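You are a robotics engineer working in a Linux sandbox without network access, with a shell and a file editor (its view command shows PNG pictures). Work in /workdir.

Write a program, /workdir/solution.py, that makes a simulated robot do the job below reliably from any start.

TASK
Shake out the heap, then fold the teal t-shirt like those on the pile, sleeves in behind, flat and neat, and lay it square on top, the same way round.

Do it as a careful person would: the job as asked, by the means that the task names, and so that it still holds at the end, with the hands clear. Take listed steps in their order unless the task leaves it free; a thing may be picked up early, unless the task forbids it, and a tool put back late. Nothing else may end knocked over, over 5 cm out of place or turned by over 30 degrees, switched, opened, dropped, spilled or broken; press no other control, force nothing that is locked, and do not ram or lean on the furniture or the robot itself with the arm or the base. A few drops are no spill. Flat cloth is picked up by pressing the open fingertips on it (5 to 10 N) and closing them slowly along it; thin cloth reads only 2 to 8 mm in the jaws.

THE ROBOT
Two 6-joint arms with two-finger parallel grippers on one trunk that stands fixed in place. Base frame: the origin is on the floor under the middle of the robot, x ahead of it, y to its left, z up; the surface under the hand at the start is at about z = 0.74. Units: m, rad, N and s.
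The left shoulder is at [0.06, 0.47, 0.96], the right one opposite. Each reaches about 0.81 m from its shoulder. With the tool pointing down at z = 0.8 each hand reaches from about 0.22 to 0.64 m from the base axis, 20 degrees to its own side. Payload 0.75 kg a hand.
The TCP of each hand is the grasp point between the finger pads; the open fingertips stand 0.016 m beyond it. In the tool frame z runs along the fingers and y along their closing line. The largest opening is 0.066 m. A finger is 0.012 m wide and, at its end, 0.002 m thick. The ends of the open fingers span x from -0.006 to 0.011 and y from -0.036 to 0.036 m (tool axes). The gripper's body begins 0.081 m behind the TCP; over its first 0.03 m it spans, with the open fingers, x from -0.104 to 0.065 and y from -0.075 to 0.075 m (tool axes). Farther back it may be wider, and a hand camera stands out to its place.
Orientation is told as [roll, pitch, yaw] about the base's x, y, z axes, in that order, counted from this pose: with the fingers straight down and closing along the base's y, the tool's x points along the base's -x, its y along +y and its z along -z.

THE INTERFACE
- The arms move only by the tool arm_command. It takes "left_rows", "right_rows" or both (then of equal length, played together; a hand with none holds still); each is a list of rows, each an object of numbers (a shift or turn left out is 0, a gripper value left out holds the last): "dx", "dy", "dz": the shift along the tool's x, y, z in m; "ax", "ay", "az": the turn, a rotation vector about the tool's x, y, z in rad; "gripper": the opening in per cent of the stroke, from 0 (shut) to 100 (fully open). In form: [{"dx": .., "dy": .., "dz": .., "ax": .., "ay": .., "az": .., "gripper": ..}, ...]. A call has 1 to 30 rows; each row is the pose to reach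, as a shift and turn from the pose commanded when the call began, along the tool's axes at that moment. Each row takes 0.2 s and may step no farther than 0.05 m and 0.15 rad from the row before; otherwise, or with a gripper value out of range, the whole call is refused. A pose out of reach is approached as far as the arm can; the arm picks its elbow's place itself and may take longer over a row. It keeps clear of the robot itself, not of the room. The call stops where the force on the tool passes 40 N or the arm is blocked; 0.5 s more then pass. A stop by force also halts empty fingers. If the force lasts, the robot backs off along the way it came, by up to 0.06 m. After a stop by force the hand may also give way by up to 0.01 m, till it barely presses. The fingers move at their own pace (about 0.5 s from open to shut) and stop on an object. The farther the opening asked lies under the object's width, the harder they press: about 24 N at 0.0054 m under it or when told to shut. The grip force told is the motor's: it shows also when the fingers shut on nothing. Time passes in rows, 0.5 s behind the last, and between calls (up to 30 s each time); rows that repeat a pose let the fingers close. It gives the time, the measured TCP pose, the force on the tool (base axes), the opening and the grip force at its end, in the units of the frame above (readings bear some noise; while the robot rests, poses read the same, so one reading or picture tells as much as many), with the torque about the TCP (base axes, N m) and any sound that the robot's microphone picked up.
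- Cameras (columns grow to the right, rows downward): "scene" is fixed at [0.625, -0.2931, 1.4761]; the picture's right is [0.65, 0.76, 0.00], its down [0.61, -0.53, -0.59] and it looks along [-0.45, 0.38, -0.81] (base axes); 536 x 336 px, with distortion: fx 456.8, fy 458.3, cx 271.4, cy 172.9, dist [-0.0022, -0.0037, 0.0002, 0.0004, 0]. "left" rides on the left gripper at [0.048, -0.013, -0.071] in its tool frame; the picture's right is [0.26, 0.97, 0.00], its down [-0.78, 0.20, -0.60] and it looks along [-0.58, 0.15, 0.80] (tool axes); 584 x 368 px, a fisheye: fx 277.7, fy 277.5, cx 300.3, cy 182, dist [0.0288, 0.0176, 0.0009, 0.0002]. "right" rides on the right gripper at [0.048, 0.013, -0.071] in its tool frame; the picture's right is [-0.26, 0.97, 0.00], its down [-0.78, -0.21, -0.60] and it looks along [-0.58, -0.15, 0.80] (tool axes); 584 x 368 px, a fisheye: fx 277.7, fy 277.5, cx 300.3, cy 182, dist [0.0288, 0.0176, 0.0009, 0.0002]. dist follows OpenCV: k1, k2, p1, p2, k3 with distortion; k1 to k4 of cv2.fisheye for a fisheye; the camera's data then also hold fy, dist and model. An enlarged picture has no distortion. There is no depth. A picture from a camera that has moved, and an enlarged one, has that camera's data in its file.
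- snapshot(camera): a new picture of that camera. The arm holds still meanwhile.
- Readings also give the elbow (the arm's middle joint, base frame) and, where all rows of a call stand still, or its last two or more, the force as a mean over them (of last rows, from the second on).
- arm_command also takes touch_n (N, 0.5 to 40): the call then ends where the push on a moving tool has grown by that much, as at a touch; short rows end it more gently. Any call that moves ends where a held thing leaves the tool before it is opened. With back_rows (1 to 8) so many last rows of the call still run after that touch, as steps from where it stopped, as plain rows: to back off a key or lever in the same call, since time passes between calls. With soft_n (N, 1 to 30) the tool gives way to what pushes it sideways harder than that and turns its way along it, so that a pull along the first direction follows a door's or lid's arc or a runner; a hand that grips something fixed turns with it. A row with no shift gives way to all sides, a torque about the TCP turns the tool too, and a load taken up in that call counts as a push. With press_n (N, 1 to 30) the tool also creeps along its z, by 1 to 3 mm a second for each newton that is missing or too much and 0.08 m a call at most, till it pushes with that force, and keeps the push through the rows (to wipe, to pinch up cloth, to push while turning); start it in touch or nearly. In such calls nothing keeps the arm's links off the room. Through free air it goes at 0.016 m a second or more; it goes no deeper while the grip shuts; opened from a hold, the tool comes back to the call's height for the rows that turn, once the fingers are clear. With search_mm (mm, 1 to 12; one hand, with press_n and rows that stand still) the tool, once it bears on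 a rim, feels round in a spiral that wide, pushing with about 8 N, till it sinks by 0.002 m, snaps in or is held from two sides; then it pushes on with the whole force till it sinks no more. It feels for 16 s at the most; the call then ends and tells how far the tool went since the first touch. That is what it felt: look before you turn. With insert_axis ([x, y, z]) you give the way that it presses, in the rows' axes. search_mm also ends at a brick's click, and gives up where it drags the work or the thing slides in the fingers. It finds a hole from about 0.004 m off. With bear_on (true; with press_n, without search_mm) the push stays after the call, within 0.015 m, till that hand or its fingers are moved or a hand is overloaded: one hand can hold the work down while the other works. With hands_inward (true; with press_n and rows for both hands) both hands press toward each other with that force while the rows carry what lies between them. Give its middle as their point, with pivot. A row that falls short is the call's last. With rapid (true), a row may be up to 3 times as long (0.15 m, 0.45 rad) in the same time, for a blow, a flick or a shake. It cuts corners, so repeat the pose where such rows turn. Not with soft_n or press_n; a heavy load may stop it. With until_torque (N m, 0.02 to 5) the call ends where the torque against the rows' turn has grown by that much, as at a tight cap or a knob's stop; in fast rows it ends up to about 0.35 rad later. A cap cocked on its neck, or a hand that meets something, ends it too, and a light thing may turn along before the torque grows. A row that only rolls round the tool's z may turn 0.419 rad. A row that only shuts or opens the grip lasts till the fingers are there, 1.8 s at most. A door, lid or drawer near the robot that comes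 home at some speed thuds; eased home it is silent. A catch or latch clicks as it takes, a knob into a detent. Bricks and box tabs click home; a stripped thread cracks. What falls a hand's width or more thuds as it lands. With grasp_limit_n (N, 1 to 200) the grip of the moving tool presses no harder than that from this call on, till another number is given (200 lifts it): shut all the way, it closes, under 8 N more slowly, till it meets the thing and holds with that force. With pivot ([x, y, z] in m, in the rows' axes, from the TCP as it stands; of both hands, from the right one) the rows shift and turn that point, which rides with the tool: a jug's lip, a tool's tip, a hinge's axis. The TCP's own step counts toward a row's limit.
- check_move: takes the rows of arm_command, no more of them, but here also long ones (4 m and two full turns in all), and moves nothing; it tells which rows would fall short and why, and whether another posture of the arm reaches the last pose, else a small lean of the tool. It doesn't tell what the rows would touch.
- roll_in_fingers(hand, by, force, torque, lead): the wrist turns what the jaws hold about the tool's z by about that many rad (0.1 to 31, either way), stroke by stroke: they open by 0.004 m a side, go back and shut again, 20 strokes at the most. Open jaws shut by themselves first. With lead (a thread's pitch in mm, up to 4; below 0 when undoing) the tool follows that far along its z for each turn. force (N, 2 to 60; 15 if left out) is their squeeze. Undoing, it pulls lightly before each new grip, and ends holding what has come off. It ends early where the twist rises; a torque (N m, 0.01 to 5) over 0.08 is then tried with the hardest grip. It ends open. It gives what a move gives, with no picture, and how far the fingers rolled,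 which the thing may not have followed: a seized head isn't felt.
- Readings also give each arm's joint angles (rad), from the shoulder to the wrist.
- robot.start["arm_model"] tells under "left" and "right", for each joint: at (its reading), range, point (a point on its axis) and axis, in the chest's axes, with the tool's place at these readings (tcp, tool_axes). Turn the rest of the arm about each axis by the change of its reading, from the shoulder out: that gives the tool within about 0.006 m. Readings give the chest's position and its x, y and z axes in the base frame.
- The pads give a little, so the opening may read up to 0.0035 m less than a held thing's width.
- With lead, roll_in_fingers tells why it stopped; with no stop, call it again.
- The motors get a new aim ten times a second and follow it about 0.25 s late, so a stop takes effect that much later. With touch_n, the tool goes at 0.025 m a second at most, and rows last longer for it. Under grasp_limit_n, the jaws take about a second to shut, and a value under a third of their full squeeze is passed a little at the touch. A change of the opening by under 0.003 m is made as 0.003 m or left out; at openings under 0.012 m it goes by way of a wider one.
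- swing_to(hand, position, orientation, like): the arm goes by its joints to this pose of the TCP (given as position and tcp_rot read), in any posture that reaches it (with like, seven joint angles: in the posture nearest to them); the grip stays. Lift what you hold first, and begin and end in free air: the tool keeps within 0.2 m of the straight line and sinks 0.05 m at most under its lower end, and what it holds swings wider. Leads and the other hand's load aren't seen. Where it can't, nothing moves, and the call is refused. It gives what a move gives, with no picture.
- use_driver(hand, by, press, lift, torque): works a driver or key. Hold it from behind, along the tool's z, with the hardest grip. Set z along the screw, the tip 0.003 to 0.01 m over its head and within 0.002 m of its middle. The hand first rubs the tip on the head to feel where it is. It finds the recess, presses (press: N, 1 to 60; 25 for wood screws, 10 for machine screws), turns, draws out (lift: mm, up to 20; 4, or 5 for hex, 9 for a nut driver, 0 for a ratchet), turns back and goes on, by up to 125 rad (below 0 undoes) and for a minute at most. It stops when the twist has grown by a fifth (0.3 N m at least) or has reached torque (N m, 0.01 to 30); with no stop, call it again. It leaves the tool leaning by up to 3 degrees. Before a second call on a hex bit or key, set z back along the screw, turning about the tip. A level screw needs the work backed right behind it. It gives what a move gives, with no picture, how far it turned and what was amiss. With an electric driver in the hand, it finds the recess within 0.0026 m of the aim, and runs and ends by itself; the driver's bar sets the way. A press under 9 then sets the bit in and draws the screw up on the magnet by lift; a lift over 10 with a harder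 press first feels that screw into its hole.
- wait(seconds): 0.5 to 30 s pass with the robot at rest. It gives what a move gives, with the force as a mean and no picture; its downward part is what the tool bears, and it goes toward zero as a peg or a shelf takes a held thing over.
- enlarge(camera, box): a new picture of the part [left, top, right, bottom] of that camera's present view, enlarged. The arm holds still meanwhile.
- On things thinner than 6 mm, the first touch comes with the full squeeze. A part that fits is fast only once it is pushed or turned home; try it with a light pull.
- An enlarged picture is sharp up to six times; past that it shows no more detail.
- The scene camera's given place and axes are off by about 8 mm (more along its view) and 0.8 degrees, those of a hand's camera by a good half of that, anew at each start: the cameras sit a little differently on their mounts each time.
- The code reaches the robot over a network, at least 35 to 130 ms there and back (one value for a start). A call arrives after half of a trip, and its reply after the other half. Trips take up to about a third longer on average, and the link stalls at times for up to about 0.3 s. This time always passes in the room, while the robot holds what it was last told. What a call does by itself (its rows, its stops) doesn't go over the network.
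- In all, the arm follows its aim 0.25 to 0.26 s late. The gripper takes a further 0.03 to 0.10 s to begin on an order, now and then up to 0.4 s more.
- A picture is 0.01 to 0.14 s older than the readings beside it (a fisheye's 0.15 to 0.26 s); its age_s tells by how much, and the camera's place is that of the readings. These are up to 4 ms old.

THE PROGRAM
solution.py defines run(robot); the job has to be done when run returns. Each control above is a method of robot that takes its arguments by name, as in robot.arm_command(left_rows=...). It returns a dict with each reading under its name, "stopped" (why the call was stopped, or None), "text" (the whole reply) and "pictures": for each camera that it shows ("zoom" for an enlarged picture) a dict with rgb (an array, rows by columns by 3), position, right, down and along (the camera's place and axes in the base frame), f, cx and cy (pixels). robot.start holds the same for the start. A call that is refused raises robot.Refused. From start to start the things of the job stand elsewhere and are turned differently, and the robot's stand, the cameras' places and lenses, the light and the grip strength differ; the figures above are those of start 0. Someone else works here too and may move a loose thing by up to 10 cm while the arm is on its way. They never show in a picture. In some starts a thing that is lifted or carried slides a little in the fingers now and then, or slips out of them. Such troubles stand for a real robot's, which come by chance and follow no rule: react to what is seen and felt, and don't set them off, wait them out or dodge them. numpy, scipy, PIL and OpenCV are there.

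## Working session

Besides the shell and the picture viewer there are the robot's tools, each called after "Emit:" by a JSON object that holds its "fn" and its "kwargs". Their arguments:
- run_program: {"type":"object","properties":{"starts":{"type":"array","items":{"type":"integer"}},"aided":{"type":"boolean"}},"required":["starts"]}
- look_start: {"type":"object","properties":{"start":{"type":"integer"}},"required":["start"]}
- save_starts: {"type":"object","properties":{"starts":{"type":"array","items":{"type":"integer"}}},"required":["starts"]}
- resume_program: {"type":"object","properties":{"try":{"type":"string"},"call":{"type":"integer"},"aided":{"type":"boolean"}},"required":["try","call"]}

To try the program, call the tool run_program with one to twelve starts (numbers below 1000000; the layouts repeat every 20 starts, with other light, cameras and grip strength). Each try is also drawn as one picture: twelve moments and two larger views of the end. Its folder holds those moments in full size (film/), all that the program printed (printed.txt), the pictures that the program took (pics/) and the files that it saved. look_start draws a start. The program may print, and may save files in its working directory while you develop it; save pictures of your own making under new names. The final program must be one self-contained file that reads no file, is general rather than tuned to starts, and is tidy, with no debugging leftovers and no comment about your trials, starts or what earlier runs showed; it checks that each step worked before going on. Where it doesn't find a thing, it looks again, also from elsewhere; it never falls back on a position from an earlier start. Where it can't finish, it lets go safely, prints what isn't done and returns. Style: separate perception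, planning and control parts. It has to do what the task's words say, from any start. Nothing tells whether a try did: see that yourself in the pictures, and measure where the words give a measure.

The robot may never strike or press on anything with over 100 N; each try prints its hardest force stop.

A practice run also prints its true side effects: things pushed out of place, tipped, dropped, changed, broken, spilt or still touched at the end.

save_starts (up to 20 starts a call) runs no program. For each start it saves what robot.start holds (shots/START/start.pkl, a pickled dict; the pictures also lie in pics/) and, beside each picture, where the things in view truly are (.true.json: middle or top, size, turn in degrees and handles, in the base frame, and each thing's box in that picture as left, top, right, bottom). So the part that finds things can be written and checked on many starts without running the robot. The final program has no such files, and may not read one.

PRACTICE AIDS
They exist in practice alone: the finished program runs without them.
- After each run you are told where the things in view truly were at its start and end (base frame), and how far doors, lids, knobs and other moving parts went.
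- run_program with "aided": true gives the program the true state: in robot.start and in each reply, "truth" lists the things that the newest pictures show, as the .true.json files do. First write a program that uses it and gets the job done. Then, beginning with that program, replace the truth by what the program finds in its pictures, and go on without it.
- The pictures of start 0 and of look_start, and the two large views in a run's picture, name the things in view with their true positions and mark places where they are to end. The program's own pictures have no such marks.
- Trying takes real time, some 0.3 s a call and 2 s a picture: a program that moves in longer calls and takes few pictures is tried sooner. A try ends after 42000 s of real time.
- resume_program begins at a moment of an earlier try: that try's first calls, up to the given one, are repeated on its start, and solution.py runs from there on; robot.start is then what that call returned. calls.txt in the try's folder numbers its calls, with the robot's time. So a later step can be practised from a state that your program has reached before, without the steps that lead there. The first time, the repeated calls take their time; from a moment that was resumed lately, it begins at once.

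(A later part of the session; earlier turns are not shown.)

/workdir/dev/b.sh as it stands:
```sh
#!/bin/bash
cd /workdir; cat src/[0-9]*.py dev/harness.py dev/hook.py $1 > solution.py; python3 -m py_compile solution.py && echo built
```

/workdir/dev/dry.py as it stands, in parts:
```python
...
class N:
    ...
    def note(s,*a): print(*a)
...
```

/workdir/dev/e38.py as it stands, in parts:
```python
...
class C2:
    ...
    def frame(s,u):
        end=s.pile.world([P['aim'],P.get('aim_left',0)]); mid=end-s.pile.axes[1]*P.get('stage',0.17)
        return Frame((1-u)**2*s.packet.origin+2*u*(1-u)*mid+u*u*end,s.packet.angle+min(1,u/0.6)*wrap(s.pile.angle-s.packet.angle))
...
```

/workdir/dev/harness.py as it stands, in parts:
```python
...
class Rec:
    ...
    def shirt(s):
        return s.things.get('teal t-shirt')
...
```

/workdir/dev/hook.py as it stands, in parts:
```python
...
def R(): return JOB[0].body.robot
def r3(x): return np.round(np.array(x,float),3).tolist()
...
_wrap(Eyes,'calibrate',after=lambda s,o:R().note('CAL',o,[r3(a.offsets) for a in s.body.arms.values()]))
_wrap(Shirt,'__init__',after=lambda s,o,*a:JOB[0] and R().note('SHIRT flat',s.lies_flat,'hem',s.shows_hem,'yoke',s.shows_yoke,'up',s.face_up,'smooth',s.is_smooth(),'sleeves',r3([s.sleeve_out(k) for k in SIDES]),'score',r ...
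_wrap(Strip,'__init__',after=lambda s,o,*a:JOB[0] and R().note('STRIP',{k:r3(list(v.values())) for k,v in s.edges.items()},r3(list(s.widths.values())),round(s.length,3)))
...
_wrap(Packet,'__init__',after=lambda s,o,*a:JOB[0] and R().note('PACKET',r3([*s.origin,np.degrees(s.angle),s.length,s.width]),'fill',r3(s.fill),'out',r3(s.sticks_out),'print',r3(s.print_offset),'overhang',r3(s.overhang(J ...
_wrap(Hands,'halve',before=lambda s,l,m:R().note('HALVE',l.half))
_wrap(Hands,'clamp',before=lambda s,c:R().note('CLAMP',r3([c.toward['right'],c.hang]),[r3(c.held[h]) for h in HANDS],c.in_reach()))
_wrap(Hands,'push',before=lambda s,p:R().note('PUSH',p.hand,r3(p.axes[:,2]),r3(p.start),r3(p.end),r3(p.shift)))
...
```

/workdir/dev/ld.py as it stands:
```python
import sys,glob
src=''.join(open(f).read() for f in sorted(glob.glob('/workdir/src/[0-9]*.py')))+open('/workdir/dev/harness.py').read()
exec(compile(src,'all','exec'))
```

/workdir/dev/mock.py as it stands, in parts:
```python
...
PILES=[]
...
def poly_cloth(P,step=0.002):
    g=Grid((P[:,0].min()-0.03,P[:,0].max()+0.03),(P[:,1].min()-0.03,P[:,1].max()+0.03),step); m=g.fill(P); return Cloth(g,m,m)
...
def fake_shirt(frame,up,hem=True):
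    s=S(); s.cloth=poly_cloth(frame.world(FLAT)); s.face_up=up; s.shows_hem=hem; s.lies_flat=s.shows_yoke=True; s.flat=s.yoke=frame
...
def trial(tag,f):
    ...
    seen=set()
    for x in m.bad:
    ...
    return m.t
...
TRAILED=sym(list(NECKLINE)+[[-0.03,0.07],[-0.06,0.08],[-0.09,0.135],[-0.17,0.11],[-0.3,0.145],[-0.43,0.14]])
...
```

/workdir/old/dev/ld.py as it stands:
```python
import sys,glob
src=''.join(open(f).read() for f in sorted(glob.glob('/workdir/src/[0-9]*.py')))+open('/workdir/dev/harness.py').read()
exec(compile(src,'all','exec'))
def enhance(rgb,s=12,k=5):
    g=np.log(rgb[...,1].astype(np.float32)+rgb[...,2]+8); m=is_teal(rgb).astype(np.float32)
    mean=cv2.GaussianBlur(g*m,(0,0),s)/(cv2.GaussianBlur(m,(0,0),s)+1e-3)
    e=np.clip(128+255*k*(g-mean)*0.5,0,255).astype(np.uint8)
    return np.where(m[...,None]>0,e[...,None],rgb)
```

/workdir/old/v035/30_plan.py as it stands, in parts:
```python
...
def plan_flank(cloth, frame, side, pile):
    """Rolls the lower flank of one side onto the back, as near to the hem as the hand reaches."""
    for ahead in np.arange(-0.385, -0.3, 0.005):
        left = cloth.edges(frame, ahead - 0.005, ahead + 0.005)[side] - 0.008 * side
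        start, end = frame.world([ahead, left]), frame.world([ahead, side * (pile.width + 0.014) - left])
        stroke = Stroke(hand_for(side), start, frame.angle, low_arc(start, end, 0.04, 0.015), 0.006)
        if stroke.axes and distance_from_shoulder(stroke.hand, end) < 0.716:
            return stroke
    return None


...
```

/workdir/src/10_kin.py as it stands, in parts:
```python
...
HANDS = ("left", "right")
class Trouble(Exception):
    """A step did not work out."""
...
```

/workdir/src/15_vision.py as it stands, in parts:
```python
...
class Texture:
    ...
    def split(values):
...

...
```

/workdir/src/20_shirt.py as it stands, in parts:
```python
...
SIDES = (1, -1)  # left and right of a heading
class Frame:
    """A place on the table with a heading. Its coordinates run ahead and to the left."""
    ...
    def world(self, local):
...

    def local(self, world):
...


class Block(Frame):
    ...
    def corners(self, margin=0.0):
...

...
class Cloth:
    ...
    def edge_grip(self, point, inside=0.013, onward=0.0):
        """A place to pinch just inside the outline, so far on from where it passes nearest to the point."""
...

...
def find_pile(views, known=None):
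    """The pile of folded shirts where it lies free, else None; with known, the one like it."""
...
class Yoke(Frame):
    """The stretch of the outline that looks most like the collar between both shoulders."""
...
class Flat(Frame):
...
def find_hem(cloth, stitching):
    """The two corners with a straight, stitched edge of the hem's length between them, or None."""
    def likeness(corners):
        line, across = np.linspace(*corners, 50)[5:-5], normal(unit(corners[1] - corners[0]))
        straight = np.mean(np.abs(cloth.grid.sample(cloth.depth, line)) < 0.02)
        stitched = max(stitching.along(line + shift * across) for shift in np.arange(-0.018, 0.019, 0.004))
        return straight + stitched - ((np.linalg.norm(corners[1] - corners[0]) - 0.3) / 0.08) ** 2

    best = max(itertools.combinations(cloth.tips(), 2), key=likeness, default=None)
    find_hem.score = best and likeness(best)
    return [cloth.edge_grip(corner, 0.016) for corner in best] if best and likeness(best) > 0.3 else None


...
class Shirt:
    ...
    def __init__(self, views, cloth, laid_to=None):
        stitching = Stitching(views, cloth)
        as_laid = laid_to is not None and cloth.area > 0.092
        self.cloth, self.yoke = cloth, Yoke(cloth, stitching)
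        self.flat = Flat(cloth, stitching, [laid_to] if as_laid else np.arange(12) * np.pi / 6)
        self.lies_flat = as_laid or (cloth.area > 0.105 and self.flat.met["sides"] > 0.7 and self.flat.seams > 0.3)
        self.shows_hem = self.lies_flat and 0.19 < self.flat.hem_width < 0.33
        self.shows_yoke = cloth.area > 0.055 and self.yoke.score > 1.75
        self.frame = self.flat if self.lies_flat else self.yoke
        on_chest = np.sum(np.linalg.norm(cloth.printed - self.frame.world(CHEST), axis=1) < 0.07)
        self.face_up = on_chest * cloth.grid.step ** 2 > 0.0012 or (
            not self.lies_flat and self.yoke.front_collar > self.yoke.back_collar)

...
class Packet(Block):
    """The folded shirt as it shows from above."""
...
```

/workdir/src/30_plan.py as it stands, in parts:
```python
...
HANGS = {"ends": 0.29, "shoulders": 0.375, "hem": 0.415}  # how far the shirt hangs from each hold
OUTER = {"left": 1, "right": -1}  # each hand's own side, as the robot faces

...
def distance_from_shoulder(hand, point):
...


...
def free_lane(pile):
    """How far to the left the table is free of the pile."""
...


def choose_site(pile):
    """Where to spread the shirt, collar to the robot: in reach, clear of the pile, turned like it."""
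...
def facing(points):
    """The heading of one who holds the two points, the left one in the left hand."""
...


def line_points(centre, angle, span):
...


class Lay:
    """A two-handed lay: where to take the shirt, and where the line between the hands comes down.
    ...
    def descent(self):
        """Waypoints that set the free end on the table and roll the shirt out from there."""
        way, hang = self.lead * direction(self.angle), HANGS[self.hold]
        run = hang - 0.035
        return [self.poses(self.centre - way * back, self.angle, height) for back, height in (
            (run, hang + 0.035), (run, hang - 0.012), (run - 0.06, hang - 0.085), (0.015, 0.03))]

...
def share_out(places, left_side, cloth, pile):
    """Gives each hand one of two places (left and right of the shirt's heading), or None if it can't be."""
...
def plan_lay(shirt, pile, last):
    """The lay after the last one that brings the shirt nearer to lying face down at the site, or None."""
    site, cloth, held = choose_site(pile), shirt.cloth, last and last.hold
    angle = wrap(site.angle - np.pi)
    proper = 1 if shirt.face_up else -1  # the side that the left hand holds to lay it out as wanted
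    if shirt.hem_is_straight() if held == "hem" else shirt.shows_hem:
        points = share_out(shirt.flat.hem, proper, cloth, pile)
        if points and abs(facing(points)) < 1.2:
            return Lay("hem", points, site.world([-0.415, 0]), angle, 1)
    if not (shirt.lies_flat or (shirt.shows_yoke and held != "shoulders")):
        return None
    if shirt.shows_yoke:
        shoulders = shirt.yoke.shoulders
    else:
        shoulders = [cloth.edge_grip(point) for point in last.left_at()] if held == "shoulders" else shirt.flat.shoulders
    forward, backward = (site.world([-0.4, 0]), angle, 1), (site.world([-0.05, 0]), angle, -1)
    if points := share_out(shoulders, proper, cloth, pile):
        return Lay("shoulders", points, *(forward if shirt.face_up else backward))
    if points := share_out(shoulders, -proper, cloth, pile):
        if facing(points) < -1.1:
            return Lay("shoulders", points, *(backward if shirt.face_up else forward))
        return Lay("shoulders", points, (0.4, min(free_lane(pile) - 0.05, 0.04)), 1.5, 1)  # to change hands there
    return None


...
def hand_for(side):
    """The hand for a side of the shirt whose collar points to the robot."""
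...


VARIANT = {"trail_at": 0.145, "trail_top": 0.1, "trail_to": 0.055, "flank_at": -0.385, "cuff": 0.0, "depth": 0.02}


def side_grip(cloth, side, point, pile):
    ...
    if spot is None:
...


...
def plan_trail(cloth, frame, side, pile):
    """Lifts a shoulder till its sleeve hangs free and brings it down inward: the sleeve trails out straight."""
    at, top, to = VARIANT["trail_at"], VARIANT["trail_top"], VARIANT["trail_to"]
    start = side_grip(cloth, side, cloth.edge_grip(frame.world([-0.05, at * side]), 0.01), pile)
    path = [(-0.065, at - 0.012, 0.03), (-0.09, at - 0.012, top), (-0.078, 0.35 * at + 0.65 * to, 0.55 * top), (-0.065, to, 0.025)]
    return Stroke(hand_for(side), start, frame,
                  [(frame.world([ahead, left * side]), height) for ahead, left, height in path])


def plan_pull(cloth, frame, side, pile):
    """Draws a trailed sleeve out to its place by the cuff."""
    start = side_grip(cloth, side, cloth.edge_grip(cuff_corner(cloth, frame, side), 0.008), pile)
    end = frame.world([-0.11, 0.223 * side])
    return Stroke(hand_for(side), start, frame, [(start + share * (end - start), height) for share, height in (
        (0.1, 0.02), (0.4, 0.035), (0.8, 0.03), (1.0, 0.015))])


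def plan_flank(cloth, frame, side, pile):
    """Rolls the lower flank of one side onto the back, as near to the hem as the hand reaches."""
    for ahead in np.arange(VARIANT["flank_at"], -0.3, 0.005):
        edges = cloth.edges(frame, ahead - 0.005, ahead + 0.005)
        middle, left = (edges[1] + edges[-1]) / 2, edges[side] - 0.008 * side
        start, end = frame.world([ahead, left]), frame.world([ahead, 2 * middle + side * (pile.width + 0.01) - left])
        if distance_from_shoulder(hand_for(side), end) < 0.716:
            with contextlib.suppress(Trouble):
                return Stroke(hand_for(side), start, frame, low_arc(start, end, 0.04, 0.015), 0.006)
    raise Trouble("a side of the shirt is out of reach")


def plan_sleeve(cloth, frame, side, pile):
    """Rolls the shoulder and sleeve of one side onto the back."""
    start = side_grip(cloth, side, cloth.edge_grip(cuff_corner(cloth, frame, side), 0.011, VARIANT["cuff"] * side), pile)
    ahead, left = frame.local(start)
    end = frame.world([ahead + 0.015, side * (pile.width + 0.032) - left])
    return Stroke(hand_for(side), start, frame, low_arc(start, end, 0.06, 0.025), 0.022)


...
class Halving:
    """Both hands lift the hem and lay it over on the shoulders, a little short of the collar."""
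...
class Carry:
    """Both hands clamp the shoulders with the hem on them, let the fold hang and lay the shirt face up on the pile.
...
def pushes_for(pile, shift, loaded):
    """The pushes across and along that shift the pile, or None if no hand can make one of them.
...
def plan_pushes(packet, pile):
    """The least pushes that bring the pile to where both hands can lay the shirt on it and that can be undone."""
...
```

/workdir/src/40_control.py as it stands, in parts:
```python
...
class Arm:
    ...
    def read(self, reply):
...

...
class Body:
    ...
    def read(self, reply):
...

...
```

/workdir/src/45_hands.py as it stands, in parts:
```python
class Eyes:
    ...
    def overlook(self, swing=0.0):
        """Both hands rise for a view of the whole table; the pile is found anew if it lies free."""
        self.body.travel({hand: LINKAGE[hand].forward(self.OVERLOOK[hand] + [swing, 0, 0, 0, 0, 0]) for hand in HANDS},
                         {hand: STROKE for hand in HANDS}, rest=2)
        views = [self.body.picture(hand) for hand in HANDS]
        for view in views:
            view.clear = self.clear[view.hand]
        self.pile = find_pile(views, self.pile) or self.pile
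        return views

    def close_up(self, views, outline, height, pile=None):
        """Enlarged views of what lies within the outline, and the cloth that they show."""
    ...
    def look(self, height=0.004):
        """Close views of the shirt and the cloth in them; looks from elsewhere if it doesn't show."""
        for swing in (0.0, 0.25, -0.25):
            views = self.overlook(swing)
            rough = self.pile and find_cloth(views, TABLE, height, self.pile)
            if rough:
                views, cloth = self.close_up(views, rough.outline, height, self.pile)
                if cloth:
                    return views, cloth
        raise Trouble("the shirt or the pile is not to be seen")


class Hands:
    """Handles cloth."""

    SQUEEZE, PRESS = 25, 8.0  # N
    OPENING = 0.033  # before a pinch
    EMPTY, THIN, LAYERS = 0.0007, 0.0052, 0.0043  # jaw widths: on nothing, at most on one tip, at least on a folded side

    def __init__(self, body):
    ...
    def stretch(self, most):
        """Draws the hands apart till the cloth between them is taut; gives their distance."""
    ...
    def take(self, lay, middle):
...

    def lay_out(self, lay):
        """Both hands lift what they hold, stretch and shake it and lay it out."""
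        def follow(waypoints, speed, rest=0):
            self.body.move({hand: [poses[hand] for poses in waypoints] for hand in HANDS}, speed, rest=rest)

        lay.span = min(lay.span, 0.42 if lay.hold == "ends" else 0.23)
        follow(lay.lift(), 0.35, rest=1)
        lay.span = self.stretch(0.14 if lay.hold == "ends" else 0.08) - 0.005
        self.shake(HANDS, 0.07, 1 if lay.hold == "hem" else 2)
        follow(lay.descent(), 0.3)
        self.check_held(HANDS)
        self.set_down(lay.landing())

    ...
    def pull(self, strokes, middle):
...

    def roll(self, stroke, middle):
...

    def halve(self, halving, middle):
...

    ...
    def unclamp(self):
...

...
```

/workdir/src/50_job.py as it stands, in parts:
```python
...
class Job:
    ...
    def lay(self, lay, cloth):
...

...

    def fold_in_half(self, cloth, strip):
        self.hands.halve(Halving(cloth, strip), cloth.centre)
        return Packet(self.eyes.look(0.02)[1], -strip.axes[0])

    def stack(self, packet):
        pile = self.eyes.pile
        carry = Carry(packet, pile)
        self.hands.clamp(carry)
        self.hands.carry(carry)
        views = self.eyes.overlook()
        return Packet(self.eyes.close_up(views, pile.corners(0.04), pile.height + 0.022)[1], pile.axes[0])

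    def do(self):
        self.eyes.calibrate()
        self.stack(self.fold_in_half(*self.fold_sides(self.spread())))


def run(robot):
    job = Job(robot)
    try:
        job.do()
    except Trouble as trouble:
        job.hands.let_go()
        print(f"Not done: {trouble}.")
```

```bash
cd /workdir && python3 - <<'EOF'
import re
def sub(path, a, b, n=1):
    s=open(path).read(); assert s.count(a)>=1, (path,a); open(path,'w').write(s.replace(a,b) if n==0 else s.replace(a,b,n))
P='src/20_shirt.py'
sub(P,'''    find_hem.score = best and likeness(best)
''','')
sub(P,'likeness(best) > 0.3 else','likeness(best) > 0.55 else')
sub(P,'''        self.cloth, self.yoke = cloth, Yoke(cloth, stitching)
''','''        self.cloth, self.yoke, self.hem_corners = cloth, Yoke(cloth, stitching), find_hem(cloth, stitching)
''')
P='src/30_plan.py'
sub(P,'''OUTER = {''','''SPANS = {"ends": 0.53, "shoulders": 0.262, "hem": 0.285}  # how far apart the hands may hold it
OUTER = {''')
sub(P,'''        run = hang - 0.035
''','''        run = next((run for run in np.arange(hang - 0.035, 0.15, -0.01) if all(
            distance_from_shoulder(hand, point) < 0.735
            for hand, point in line_points(self.centre - way * run, self.angle, self.span).items())), 0.15)
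''')
sub(P,'''    if not (shirt.lies_flat or (shirt.shows_yoke and held != "shoulders")):
        return None
''','''    if not (shirt.lies_flat or (shirt.shows_yoke and held != "shoulders")):
        shares = (share_out(shirt.hem_corners, side, cloth, pile) for side in SIDES if held == "ends" and shirt.hem_corners)
        points = min(filter(None, shares), key=lambda points: abs(facing(points)), default=None)
        return points and Lay("hem", points, site.world([-0.415, 0]), angle, 1)
''')
sub(P,'''VARIANT = {"trail_at": 0.145, "trail_top": 0.1, "trail_to": 0.055, "flank_at": -0.385, "cuff": 0.0, "depth": 0.02}
''','''VARIANT = {"flank": -0.01, "sleeve": 0.005}
''')
sub(P,'''    at, top, to = VARIANT["trail_at"], VARIANT["trail_top"], VARIANT["trail_to"]
    start = side_grip(cloth, side, cloth.edge_grip(frame.world([-0.05, at * side]), 0.01), pile)
    path = [(-0.065, at - 0.012, 0.03), (-0.09, at - 0.012, top), (-0.078, 0.35 * at + 0.65 * to, 0.55 * top), (-0.065, to, 0.025)]
''','''    start = side_grip(cloth, side, cloth.edge_grip(frame.world([-0.05, 0.145 * side]), 0.01), pile)
    path = [(-0.065, 0.133, 0.03), (-0.09, 0.133, 0.1), (-0.078, 0.087, 0.055), (-0.065, 0.055, 0.025)]
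''')
sub(P,'''    end = frame.world([-0.11, 0.223 * side])''','''    end = frame.world([-0.105, 0.217 * side])''')
sub(P,'''(0.1, 0.02), (0.4, 0.035), (0.8, 0.03), (1.0, 0.015))])''','''(0.1, 0.02), (0.4, 0.025), (0.8, 0.018), (1.0, 0.012))])''')
sub(P,'np.arange(VARIANT["flank_at"], -0.3, 0.005)','np.arange(-0.385, -0.3, 0.005)')
sub(P,'side * (pile.width + 0.01) - left])','side * (pile.width + VARIANT["flank"]) - left])')
sub(P,'''        if distance_from_shoulder(hand_for(side), end) < 0.716:''','''        if distance_from_shoulder(hand_for(side), end) < 0.73:''')
sub(P,'0.011, VARIANT["cuff"] * side), pile)','0.011), pile)')
sub(P,'side * (pile.width + 0.032) - left','side * (pile.width + VARIANT["sleeve"]) - left')
P='src/45_hands.py'
sub(P,'''        lay.span = self.stretch(0.14 if lay.hold == "ends" else 0.08) - 0.005
''','''        lay.span = min(self.stretch(0.14 if lay.hold == "ends" else 0.08) - 0.005, SPANS[lay.hold])
''')
sub(P,'''        """Both hands rise for a view of the whole table; the pile is found anew if it lies free."""''','''        """Both hands rise for a view of the whole table."""''')
sub(P,'''        self.pile = find_pile(views, self.pile) or self.pile
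        return views
''','''        return views
''')
sub(P,'''            views = self.overlook(swing)
            rough''','''            views = self.overlook(swing)
            self.pile = find_pile(views, self.pile) or self.pile
            rough''')
sub(P,'''        raise Trouble("the shirt or the pile is not to be seen")
''','''        raise Trouble("the shirt or the pile is not to be seen")

    def look_at_pile(self):
        """The shirt as it lies on the pile."""
        for swing in (0.0, 0.25, -0.25):
            cloth = self.close_up(self.overlook(swing), self.pile.corners(0.05), self.pile.height + 0.022)[1]
            if cloth:
                return Packet(cloth, self.pile.axes[0])
        raise Trouble("the pile is not to be seen")
''')
P='src/50_job.py'
s=open(P).read()
a=s.index('    def fold_in_half'); b=s.index('    def do(self)')
s=s[:a]+'''    def fold_in_half(self, cloth, strip):
        self.hands.halve(Halving(cloth, strip), cloth.centre)
        return self.look_again(strip)

    def look_again(self, folded):
        return Packet(self.eyes.look(0.02)[1], folded.axes[0])

    def push(self, push):
        self.hands.push(push)
        self.eyes.pile = push.moved

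    def bring_pile_in_reach(self, packet):
        for _ in range(5):
            pushes = plan_pushes(packet, self.eyes.pile)
            if not pushes:
                return packet
            self.push(pushes[0])
            packet = self.look_again(packet)
        raise Trouble("the pile is out of reach")

    def clamp(self, packet):
        for back in (0.072, 0.085, 0.078):
            carry = Carry(packet, self.eyes.pile, back)
            if self.hands.clamp(carry):
                return carry
            self.hands.unclamp()
            packet = self.look_again(packet)
        raise Trouble("the folded shirt could not be taken up")

    def stack(self, packet):
        home = self.eyes.pile.origin
        self.hands.carry(self.clamp(self.bring_pile_in_reach(packet)))
        packet = self.eyes.look_at_pile()
        pushes = pushes_for(self.eyes.pile, self.eyes.pile.local(home), True) or []
        for push in pushes:
            self.push(push)
        return self.eyes.look_at_pile() if pushes else packet

'''+s[b:]
open(P,'w').write(s)
P='dev/hook.py'
sub(P,"R().note('HALVE',l.half)","R().note('HALVE',{h:r3([*l.start[h],*l.end[h],*l.slants[h]]) for h in HANDS})")
sub(P,"r3([c.toward['right'],c.hang])","r3([*c.entry.values(),c.hang])")
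sub(P,"r3([*s.flat.origin,s.flat.angle])))","r3([*s.flat.origin,s.flat.angle]),'hemc',s.hem_corners and r3(s.hem_corners)))")
EOF
dev/b.sh; cat dev/mock.py | head -70; cat /tmp/need.py
```

```text
built
exec(open('/workdir/dev/ld.py').read())
PILES=[]
for s in range(20):
    for cam in ('scene','left'):
        P=[x for x in json.load(open(glob.glob(f'/workdir/shots/{s}/pics/*{cam}*.true.json')[0]))['things'] if x['name'].startswith('folded')]
        if P: break
    p=max(P,key=lambda x:x['centre'][2]); a=np.radians(p['yaw']+90); PILES.append(Block(np.array(p['centre'][:2])-0.004*direction(a),a,0.213,0.176,0.036))
class Mock:
    Refused=RuntimeError
    def __init__(s):
        s.cmd={h:LINKAGE[h].forward(Eyes.OVERLOOK[h]) for h in HANDS}; s.w={h:0.066 for h in HANDS}; s.bad=[]; s.t=0; s.start=s.reply(); s.tag=''
    def true(s,h):
        q=LINKAGE[h].inverse(*s.cmd[h]); return q+LINKAGE[h].sag(q)
    def reply(s):
        o={'stopped':None,'text':''}
        for h in HANDS:
            o[h+'_joint angles']=np.insert(s.true(h),2,0); o[h+'_width']=max(s.w[h],0.005); o[h+'_wrist_force']=[0,0,max(0,(0.742-LINKAGE[h].forward(s.true(h))[0][2])/LINKAGE[h].give(s.cmd[h][0][:2]))]
        return o
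    def arm_command(s,**k):
        H=[h for h in HANDS if h+'_rows' in k]; o=dict(s.cmd); n=len(k[H[0]+'_rows']); s.t+=0.2*n+0.6
        for i in range(2 if 'touch_n' in k else n):
            for h in H:
                r=k[h+'_rows'][i]; p,R=o[h]; R2=R@rot_about([r.get(a,0.) for a in('ax','ay','az')]); q0=s.true(h)
                s.cmd[h]=(p-TIP*R[:,2]+R@[r.get(a,0.) for a in('dx','dy','dz')]+TIP*R2[:,2],R2)
                if 'gripper' in r: s.w[h]=r['gripper']*STROKE/100
                q=LINKAGE[h].inverse(*s.cmd[h]); miss=np.linalg.norm(LINKAGE[h].forward(q)[0]-s.cmd[h][0])
                if miss>0.002 or np.any(q<Linkage.LOW-[0.2,0,0.3,0.1,0.1,0.1]) or np.any(q>Linkage.HIGH+0.06): s.bad.append((s.tag,h,'reach',s.cmd[h][0].round(3),q.round(2),round(miss,3)))
                if np.abs(s.true(h)-q0).max()>(0.9 if k.get('rapid') else 0.5): s.bad.append((s.tag,h,'jump',s.cmd[h][0].round(3),(s.true(h)-q0).round(2)))
            F={h:LINKAGE[h].frames(s.true(h)) for h in HANDS}
            S={h:np.vstack([np.linspace(F[h][0],F[h][1],8),np.linspace(F[h][1],F[h][2]-0.1*F[h][3][:,2],4)]) for h in HANDS}
            d=np.linalg.norm(S['left'][:,None]-S['right'][None],axis=-1).min()
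            if d<0.15: s.bad.append((s.tag,'both','near',round(d,3)))
        return s.reply()
def poly_cloth(P,step=0.002):
    g=Grid((P[:,0].min()-0.03,P[:,0].max()+0.03),(P[:,1].min()-0.03,P[:,1].max()+0.03),step); m=g.fill(P); return Cloth(g,m,m)
def sym(P): P=np.array(P); return np.vstack([P,P[::-1]*[1,-1]])
FLAT=sym(list(NECKLINE)+[[-0.046,0.132],[-0.075,0.18],[-0.185,0.195],[-0.185,0.155],[-0.43,0.14]])
STRIP=sym(list(NECKLINE)+[[-0.03,0.09],[-0.22,0.098],[-0.43,0.085]])
class S: pass
def fake_shirt(frame,up,hem=True):
    s=S(); s.cloth=poly_cloth(frame.world(FLAT)); s.face_up=up; s.shows_hem=hem; s.lies_flat=s.shows_yoke=True; s.flat=s.yoke=frame
    frame.hem=[frame.world([-0.414,0.12*k]) for k in SIDES]; frame.shoulders=[frame.world([-0.055,0.118*k]) for k in SIDES]; return s
def trial(tag,f):
    m=Mock(); m.tag=tag; b=Body(m); H=Hands(b); f(H); b.travel({h:LINKAGE[h].forward(Eyes.OVERLOOK[h]) for h in HANDS})
    seen=set()
    for x in m.bad:
        if x[1:3] not in seen: seen.add(x[1:3]); print('   BAD',sum(y[1:3]==x[1:3] for y in m.bad),*x)
    return m.t
FLAT=sym(list(NECKLINE)+[[-0.046,0.132],*CUFF,[-0.181,0.15],[-0.43,0.14]])
TRAILED=sym(list(NECKLINE)+[[-0.03,0.07],[-0.06,0.08],[-0.09,0.135],[-0.17,0.11],[-0.3,0.145],[-0.43,0.14]])
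if __name__=='__main__':
  for i,pile in enumerate(PILES):
    t0=time.time(); site=choose_site(pile); sh=fake_shirt(Frame(site.origin-[0.005,0],site.angle),False); T=0; m=sh.cloth.centre
    for plan in (plan_trail,plan_sleeve,plan_flank):
        for side in SIDES:
            r=plan(sh.cloth,sh.flat,side,pile); T+=trial(plan.__name__,lambda H:H.roll(r,m))
    v=sh.flat.local(r.start)[0]
    T+=trial('pull',lambda H:H.pull([plan_pull(poly_cloth(sh.flat.world(TRAILED)),sh.flat,side,pile) for side in SIDES],m))
    T+=trial('hang',lambda H:(H.take_tip([np.array([0.47,-0.16])],m),H.hang_out()))
    sc=poly_cloth(site.world(STRIP)); st=Strip(sc,site); T+=trial('halve',lambda H:H.halve(Halving(sc,st),m))
    pk=Block(site.world([-0.26,0]),site.angle-np.pi,0.22,0.185); pk.cloth=poly_cloth(pk.corners()); c=Carry(pk,pile); T+=trial('carry',lambda H:(H.clamp(c),H.carry(c)))
    l=plan_lay(sh,pile,None); T+=trial('hem',lambda H:(H.take(l,m),H.lay_out(l)))
    print(i,pile.origin,round(np.degrees(pile.angle)),'site',site.origin,round(np.degrees(wrap(site.angle-np.pi))),'room',round(pile.clearance(sh.cloth.outline).min(),3),'flank',round(v,3),l.hold,'left',round((1-c.share)*np.linalg.norm(pile.origin-pk.origin),3),c.edges['right'],round(c.toward['right'],2),c.last_tilt['right'],c.first_tilt['left'],round(T),round(time.time()-t0,1))
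exec(open('/workdir/dev/mock.py').read().split('if __name__')[0])
for i,pile in enumerate(PILES):
    site=choose_site(pile); site=Frame(site.world([-0.02,0]),site.angle); t0=time.time()
    sc=poly_cloth(site.world(STRIP*[0.98,0.92])); st=Strip(sc,site); h=Halving(sc,st); trial('halve',lambda H:H.halve(h,sc.centre))
    pk=Block(site.world([-0.11,0]),site.angle,0.22,0.19); pk.cloth=poly_cloth(pk.corners())
    try: P=plan_pushes(pk,pile)
    except Trouble: print(i,'none'); continue
    m=P[-1].moved if P else pile; B=pushes_for(m,m.local(pile.origin),True); c=Carry(pk,m); tip,ax=c.jaws('left',0,0,0.008)
    print(i,round(np.degrees(pile.angle)),pile.local(m.origin),'zone',round(m.clearance(tip[:2]+0.11*-unit(ax[:2,2])),3),[LINKAGE[k].inverse(q[0],LINKAGE[k].lean_to_reach(*q))[3:].round(2).tolist() for k in HANDS for q in c.descent()[k][-1:]])
    trial('carry',lambda H:(H.clamp(c),H.carry(c)))
    for p in P+B: trial('push',lambda H:H.push(p))
```

```bash
cd /workdir && cat > /tmp/need2.py <<'EOF'
exec(open('/workdir/dev/mock.py').read().split('if __name__')[0])
for i,pile in enumerate(PILES):
    site=choose_site(pile); sh=fake_shirt(Frame(site.origin-[0.005,0],site.angle),False); m=sh.cloth.centre; V=[]
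    for plan in (plan_trail,plan_sleeve,plan_flank):
        for side in SIDES:
            r=plan(sh.cloth,sh.flat,side,pile); trial(plan.__name__,lambda H:H.roll(r,m))
            if plan is plan_flank: V.append(round(sh.flat.local(r.start)[0],3))
    trial('pull',lambda H:H.pull([plan_pull(poly_cloth(sh.flat.world(TRAILED)),sh.flat,side,pile) for side in SIDES],m))
    pts=line_points((0.45,-0.1),-0.8,0.24)
    l=Lay("shoulders", pts, (0.4, min(free_lane(pile) - 0.05, 0.04)), 1.5, 1); trial('Q',lambda H:(H.take(l,m),H.lay_out(l)))
    print(i,V)
EOF
time python3 /tmp/need2.py 2>&1 | cut -c1-200 | tail -50
```

```text
0 [np.float64(-0.385), np.float64(-0.385)]
1 [np.float64(-0.385), np.float64(-0.385)]
2 [np.float64(-0.385), np.float64(-0.385)]
3 [np.float64(-0.385), np.float64(-0.385)]
4 [np.float64(-0.385), np.float64(-0.385)]
5 [np.float64(-0.385), np.float64(-0.385)]
6 [np.float64(-0.385), np.float64(-0.385)]
7 [np.float64(-0.385), np.float64(-0.385)]
8 [np.float64(-0.385), np.float64(-0.385)]
9 [np.float64(-0.385), np.float64(-0.385)]
10 [np.float64(-0.385), np.float64(-0.385)]
11 [np.float64(-0.385), np.float64(-0.385)]
12 [np.float64(-0.385), np.float64(-0.385)]
13 [np.float64(-0.385), np.float64(-0.385)]
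14 [np.float64(-0.385), np.float64(-0.385)]
15 [np.float64(-0.385), np.float64(-0.385)]
16 [np.float64(-0.385), np.float64(-0.385)]
17 [np.float64(-0.385), np.float64(-0.385)]
18 [np.float64(-0.385), np.float64(-0.385)]
19 [np.float64(-0.385), np.float64(-0.385)]
real	0m18.372s
user	0m18.527s
sys	0m0.045s
```

Emit:
{"fn": "run_program", "kwargs": {"starts": [24,25,26,27,28,29,30,31,32,33,34,35], "aided": true}}

```text
start 24: the program ran to its end; ended at 381 s after 270 calls; force stops 0; side effects: tee pile was pushed out of place; picture: runs/048_start24/film.png
truly, at the start (base frame, m): teal t-shirt middle [0.455, -0.054, 0.771], its own corners (two of the hem, then the upper outer ends) [[0.464, -0.014, 0.741], [0.483, -0.064, 0.742], [0.467, -0.174, 0.741], [0.399, -0.017, 0.741]], the middle of its top edge [0.455, -0.078, 0.783], 20% lying open; folded teal t-shirt middle [0.432, 0.277, 0.771], turned -71.0 degrees; folded teal t-shirt middle [0.441, 0.287, 0.75], turned -74.0 degrees
truly, at the end (base frame, m): teal t-shirt middle [0.36, 0.211, 0.8], its own corners (two of the hem, then the upper outer ends) [[0.401, 0.287, 0.796], [0.461, 0.197, 0.801], [0.328, 0.208, 0.804], [0.334, 0.209, 0.791]], the middle of its top edge [0.424, 0.246, 0.795], 25% lying open

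start 25: the program ran to its end; ended at 465 s after 327 calls; force stops 0; side effects: none; picture: runs/048_start25/film.png
truly, at the start (base frame, m): teal t-shirt middle [0.475, -0.086, 0.771], its own corners (two of the hem, then the upper outer ends) [[0.466, -0.126, 0.741], [0.447, -0.076, 0.742], [0.463, 0.034, 0.741], [0.531, -0.123, 0.741]], the middle of its top edge [0.475, -0.062, 0.783], 20% lying open; folded teal t-shirt middle [0.475, 0.276, 0.771], turned -94.0 degrees; folded teal t-shirt middle [0.485, 0.276, 0.75], turned -97.0 degrees
truly, at the end (base frame, m): teal t-shirt middle [0.461, 0.285, 0.802], its own corners (two of the hem, then the upper outer ends) [[0.53, 0.311, 0.799], [0.556, 0.224, 0.787], [0.456, 0.308, 0.805], [0.423, 0.274, 0.795]], the middle of its top edge [0.502, 0.246, 0.84], 22% lying open

start 26: the program ran to its end; ended at 358 s after 272 calls; force stops 0; side effects: none; picture: runs/048_start26/film.png
truly, at the start (base frame, m): teal t-shirt middle [0.455, -0.054, 0.771], its own corners (two of the hem, then the upper outer ends) [[0.464, -0.014, 0.741], [0.483, -0.064, 0.742], [0.467, -0.174, 0.741], [0.399, -0.017, 0.741]], the middle of its top edge [0.455, -0.078, 0.783], 20% lying open; folded teal t-shirt middle [0.469, 0.288, 0.771], turned -93.0 degrees; folded teal t-shirt middle [0.479, 0.288, 0.75], turned -96.0 degrees
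truly, at the end (base frame, m): teal t-shirt middle [0.385, -0.037, 0.755], its own corners (two of the hem, then the upper outer ends) [[0.287, -0.005, 0.753], [0.362, -0.114, 0.75], [0.36, -0.018, 0.751], [0.393, -0.053, 0.759]], the middle of its top edge [0.256, -0.051, 0.742], 29% lying open
Not done: the pile is out of reach.

start 27: the program ran to its end; ended at 346 s after 245 calls; force stops 0; side effects: none; picture: runs/048_start27/film.png
truly, at the start (base frame, m): teal t-shirt middle [0.463, -0.061, 0.772], its own corners (two of the hem, then the upper outer ends) [[0.376, -0.068, 0.742], [0.449, -0.056, 0.741], [0.509, -0.159, 0.741], [0.405, 0.015, 0.741]], the middle of its top edge [0.551, -0.084, 0.742], 21% lying open; folded teal t-shirt middle [0.422, 0.251, 0.771], turned -101.0 degrees; folded teal t-shirt middle [0.431, 0.249, 0.75], turned -103.0 degrees
truly, at the end (base frame, m): teal t-shirt middle [0.482, -0.075, 0.749], its own corners (two of the hem, then the upper outer ends) [[0.654, 0.009, 0.763], [0.67, -0.031, 0.75], [0.406, -0.073, 0.747], [0.422, -0.105, 0.776]], the middle of its top edge [0.292, -0.106, 0.743], 50% lying open
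Not done: the hem is out of reach.

start 28: the program ran to its end; ended at 463 s after 332 calls; force stops 0; side effects: none; picture: runs/048_start28/film.png
truly, at the start (base frame, m): teal t-shirt middle [0.467, -0.079, 0.772], its own corners (two of the hem, then the upper outer ends) [[0.554, -0.072, 0.742], [0.481, -0.084, 0.741], [0.421, 0.019, 0.741], [0.525, -0.155, 0.741]], the middle of its top edge [0.379, -0.056, 0.742], 21% lying open; folded teal t-shirt middle [0.437, 0.271, 0.771], turned -104.0 degrees; folded teal t-shirt middle [0.447, 0.27, 0.75], turned -106.0 degrees
truly, at the end (base frame, m): teal t-shirt middle [0.442, 0.282, 0.802], its own corners (two of the hem, then the upper outer ends) [[0.534, 0.319, 0.786], [0.482, 0.233, 0.808], [0.421, 0.326, 0.793], [0.461, 0.271, 0.801]], the middle of its top edge [0.435, 0.21, 0.839], 22% lying open

start 29: the program ran to its end; ended at 409 s after 299 calls; force stops 0; side effects: none; picture: runs/048_start29/film.png
truly, at the start (base frame, m): teal t-shirt middle [0.463, -0.061, 0.772], its own corners (two of the hem, then the upper outer ends) [[0.376, -0.068, 0.742], [0.449, -0.056, 0.741], [0.509, -0.159, 0.741], [0.405, 0.015, 0.741]], the middle of its top edge [0.551, -0.084, 0.742], 21% lying open; folded teal t-shirt middle [0.392, 0.261, 0.771], turned -85.0 degrees; folded teal t-shirt middle [0.404, 0.268, 0.75], turned -88.0 degrees
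truly, at the end (base frame, m): teal t-shirt middle [0.382, 0.244, 0.801], its own corners (two of the hem, then the upper outer ends) [[0.459, 0.287, 0.789], [0.496, 0.199, 0.794], [0.396, 0.212, 0.795], [0.35, 0.261, 0.787]], the middle of its top edge [0.476, 0.266, 0.783], 25% lying open

start 30: the program ran to its end; ended at 493 s after 365 calls; force stops 0; side effects: none; picture: runs/048_start30/film.png
truly, at the start (base frame, m): teal t-shirt middle [0.467, -0.079, 0.772], its own corners (two of the hem, then the upper outer ends) [[0.554, -0.071, 0.742], [0.481, -0.084, 0.741], [0.421, 0.019, 0.741], [0.525, -0.155, 0.741]], the middle of its top edge [0.379, -0.056, 0.742], 21% lying open; folded teal t-shirt middle [0.453, 0.283, 0.771], turned -59.0 degrees; folded teal t-shirt middle [0.459, 0.288, 0.75], turned -61.0 degrees
truly, at the end (base frame, m): teal t-shirt middle [0.423, 0.275, 0.8], its own corners (two of the hem, then the upper outer ends) [[0.478, 0.381, 0.795], [0.552, 0.235, 0.787], [0.407, 0.284, 0.804], [0.392, 0.218, 0.801]], the middle of its top edge [0.385, 0.332, 0.819], 23% lying open

start 31: the program ran to its end; ended at 401 s after 283 calls; force stops 0; side effects: none; picture: runs/048_start31/film.png
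truly, at the start (base frame, m): teal t-shirt middle [0.463, -0.061, 0.772], its own corners (two of the hem, then the upper outer ends) [[0.376, -0.068, 0.742], [0.449, -0.056, 0.741], [0.509, -0.159, 0.741], [0.405, 0.015, 0.741]], the middle of its top edge [0.551, -0.084, 0.742], 21% lying open; folded teal t-shirt middle [0.416, 0.291, 0.771], turned -77.0 degrees; folded teal t-shirt middle [0.426, 0.304, 0.75], turned -80.0 degrees
truly, at the end (base frame, m): teal t-shirt middle [0.412, 0.289, 0.799], its own corners (two of the hem, then the upper outer ends) [[0.484, 0.338, 0.795], [0.519, 0.261, 0.79], [0.376, 0.303, 0.794], [0.386, 0.282, 0.786]], the middle of its top edge [0.495, 0.306, 0.787], 25% lying open

start 32: the program ran to its end; ended at 310 s after 220 calls; force stops 0; side effects: none; picture: runs/048_start32/film.png
truly, at the start (base frame, m): teal t-shirt middle [0.455, -0.054, 0.771], its own corners (two of the hem, then the upper outer ends) [[0.464, -0.014, 0.741], [0.483, -0.064, 0.742], [0.467, -0.174, 0.741], [0.399, -0.017, 0.741]], the middle of its top edge [0.455, -0.078, 0.783], 20% lying open; folded teal t-shirt middle [0.446, 0.287, 0.771], turned -94.0 degrees; folded teal t-shirt middle [0.456, 0.286, 0.75], turned -97.0 degrees
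truly, at the end (base frame, m): teal t-shirt middle [0.473, -0.058, 0.749], its own corners (two of the hem, then the upper outer ends) [[0.665, 0.002, 0.769], [0.672, -0.047, 0.756], [0.382, -0.052, 0.751], [0.416, -0.075, 0.772]], the middle of its top edge [0.281, -0.06, 0.742], 49% lying open
Not done: the hem is out of reach.

start 33: the program ran to its end; ended at 427 s after 309 calls; force stops 0; side effects: none; picture: runs/048_start33/film.png
truly, at the start (base frame, m): teal t-shirt middle [0.455, -0.054, 0.771], its own corners (two of the hem, then the upper outer ends) [[0.464, -0.014, 0.741], [0.483, -0.064, 0.742], [0.467, -0.174, 0.741], [0.399, -0.017, 0.741]], the middle of its top edge [0.455, -0.078, 0.783], 20% lying open; folded teal t-shirt middle [0.429, 0.278, 0.771], turned -105.0 degrees; folded teal t-shirt middle [0.438, 0.279, 0.75], turned -108.0 degrees
truly, at the end (base frame, m): teal t-shirt middle [0.426, 0.27, 0.8], its own corners (two of the hem, then the upper outer ends) [[0.491, 0.318, 0.783], [0.486, 0.192, 0.787], [0.447, 0.298, 0.799], [0.401, 0.266, 0.787]], the middle of its top edge [0.491, 0.233, 0.807], 24% lying open

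start 34: the program ran to its end; ended at 478 s after 296 calls; force stops 0; side effects: none; picture: runs/048_start34/film.png
truly, at the start (base frame, m): teal t-shirt middle [0.455, -0.054, 0.771], its own corners (two of the hem, then the upper outer ends) [[0.464, -0.014, 0.741], [0.483, -0.064, 0.742], [0.467, -0.174, 0.741], [0.399, -0.017, 0.741]], the middle of its top edge [0.455, -0.078, 0.783], 20% lying open; folded teal t-shirt middle [0.411, 0.252, 0.771], turned -82.0 degrees; folded teal t-shirt middle [0.422, 0.262, 0.75], turned -85.0 degrees
truly, at the end (base frame, m): teal t-shirt middle [0.464, -0.147, 0.747], its own corners (two of the hem, then the upper outer ends) [[0.273, -0.002, 0.753], [0.278, -0.308, 0.745], [0.57, -0.324, 0.744], [0.552, 0.099, 0.741]], the middle of its top edge [0.446, -0.133, 0.742], 67% lying open

start 35: the program ran to its end; ended at 321 s after 231 calls; force stops 0; side effects: none; picture: runs/048_start35/film.png
truly, at the start (base frame, m): teal t-shirt middle [0.455, -0.054, 0.771], its own corners (two of the hem, then the upper outer ends) [[0.464, -0.014, 0.741], [0.483, -0.064, 0.742], [0.467, -0.174, 0.741], [0.399, -0.017, 0.741]], the middle of its top edge [0.455, -0.078, 0.783], 20% lying open; folded teal t-shirt middle [0.473, 0.252, 0.771], turned -106.0 degrees; folded teal t-shirt middle [0.483, 0.253, 0.75], turned -108.0 degrees
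truly, at the end (base frame, m): teal t-shirt middle [0.481, -0.076, 0.75], its own corners (two of the hem, then the upper outer ends) [[0.67, -0.02, 0.752], [0.677, -0.064, 0.756], [0.42, -0.068, 0.755], [0.408, -0.105, 0.768]], the middle of its top edge [0.297, -0.12, 0.742], 49% lying open
Not done: the hem is out of reach.
```

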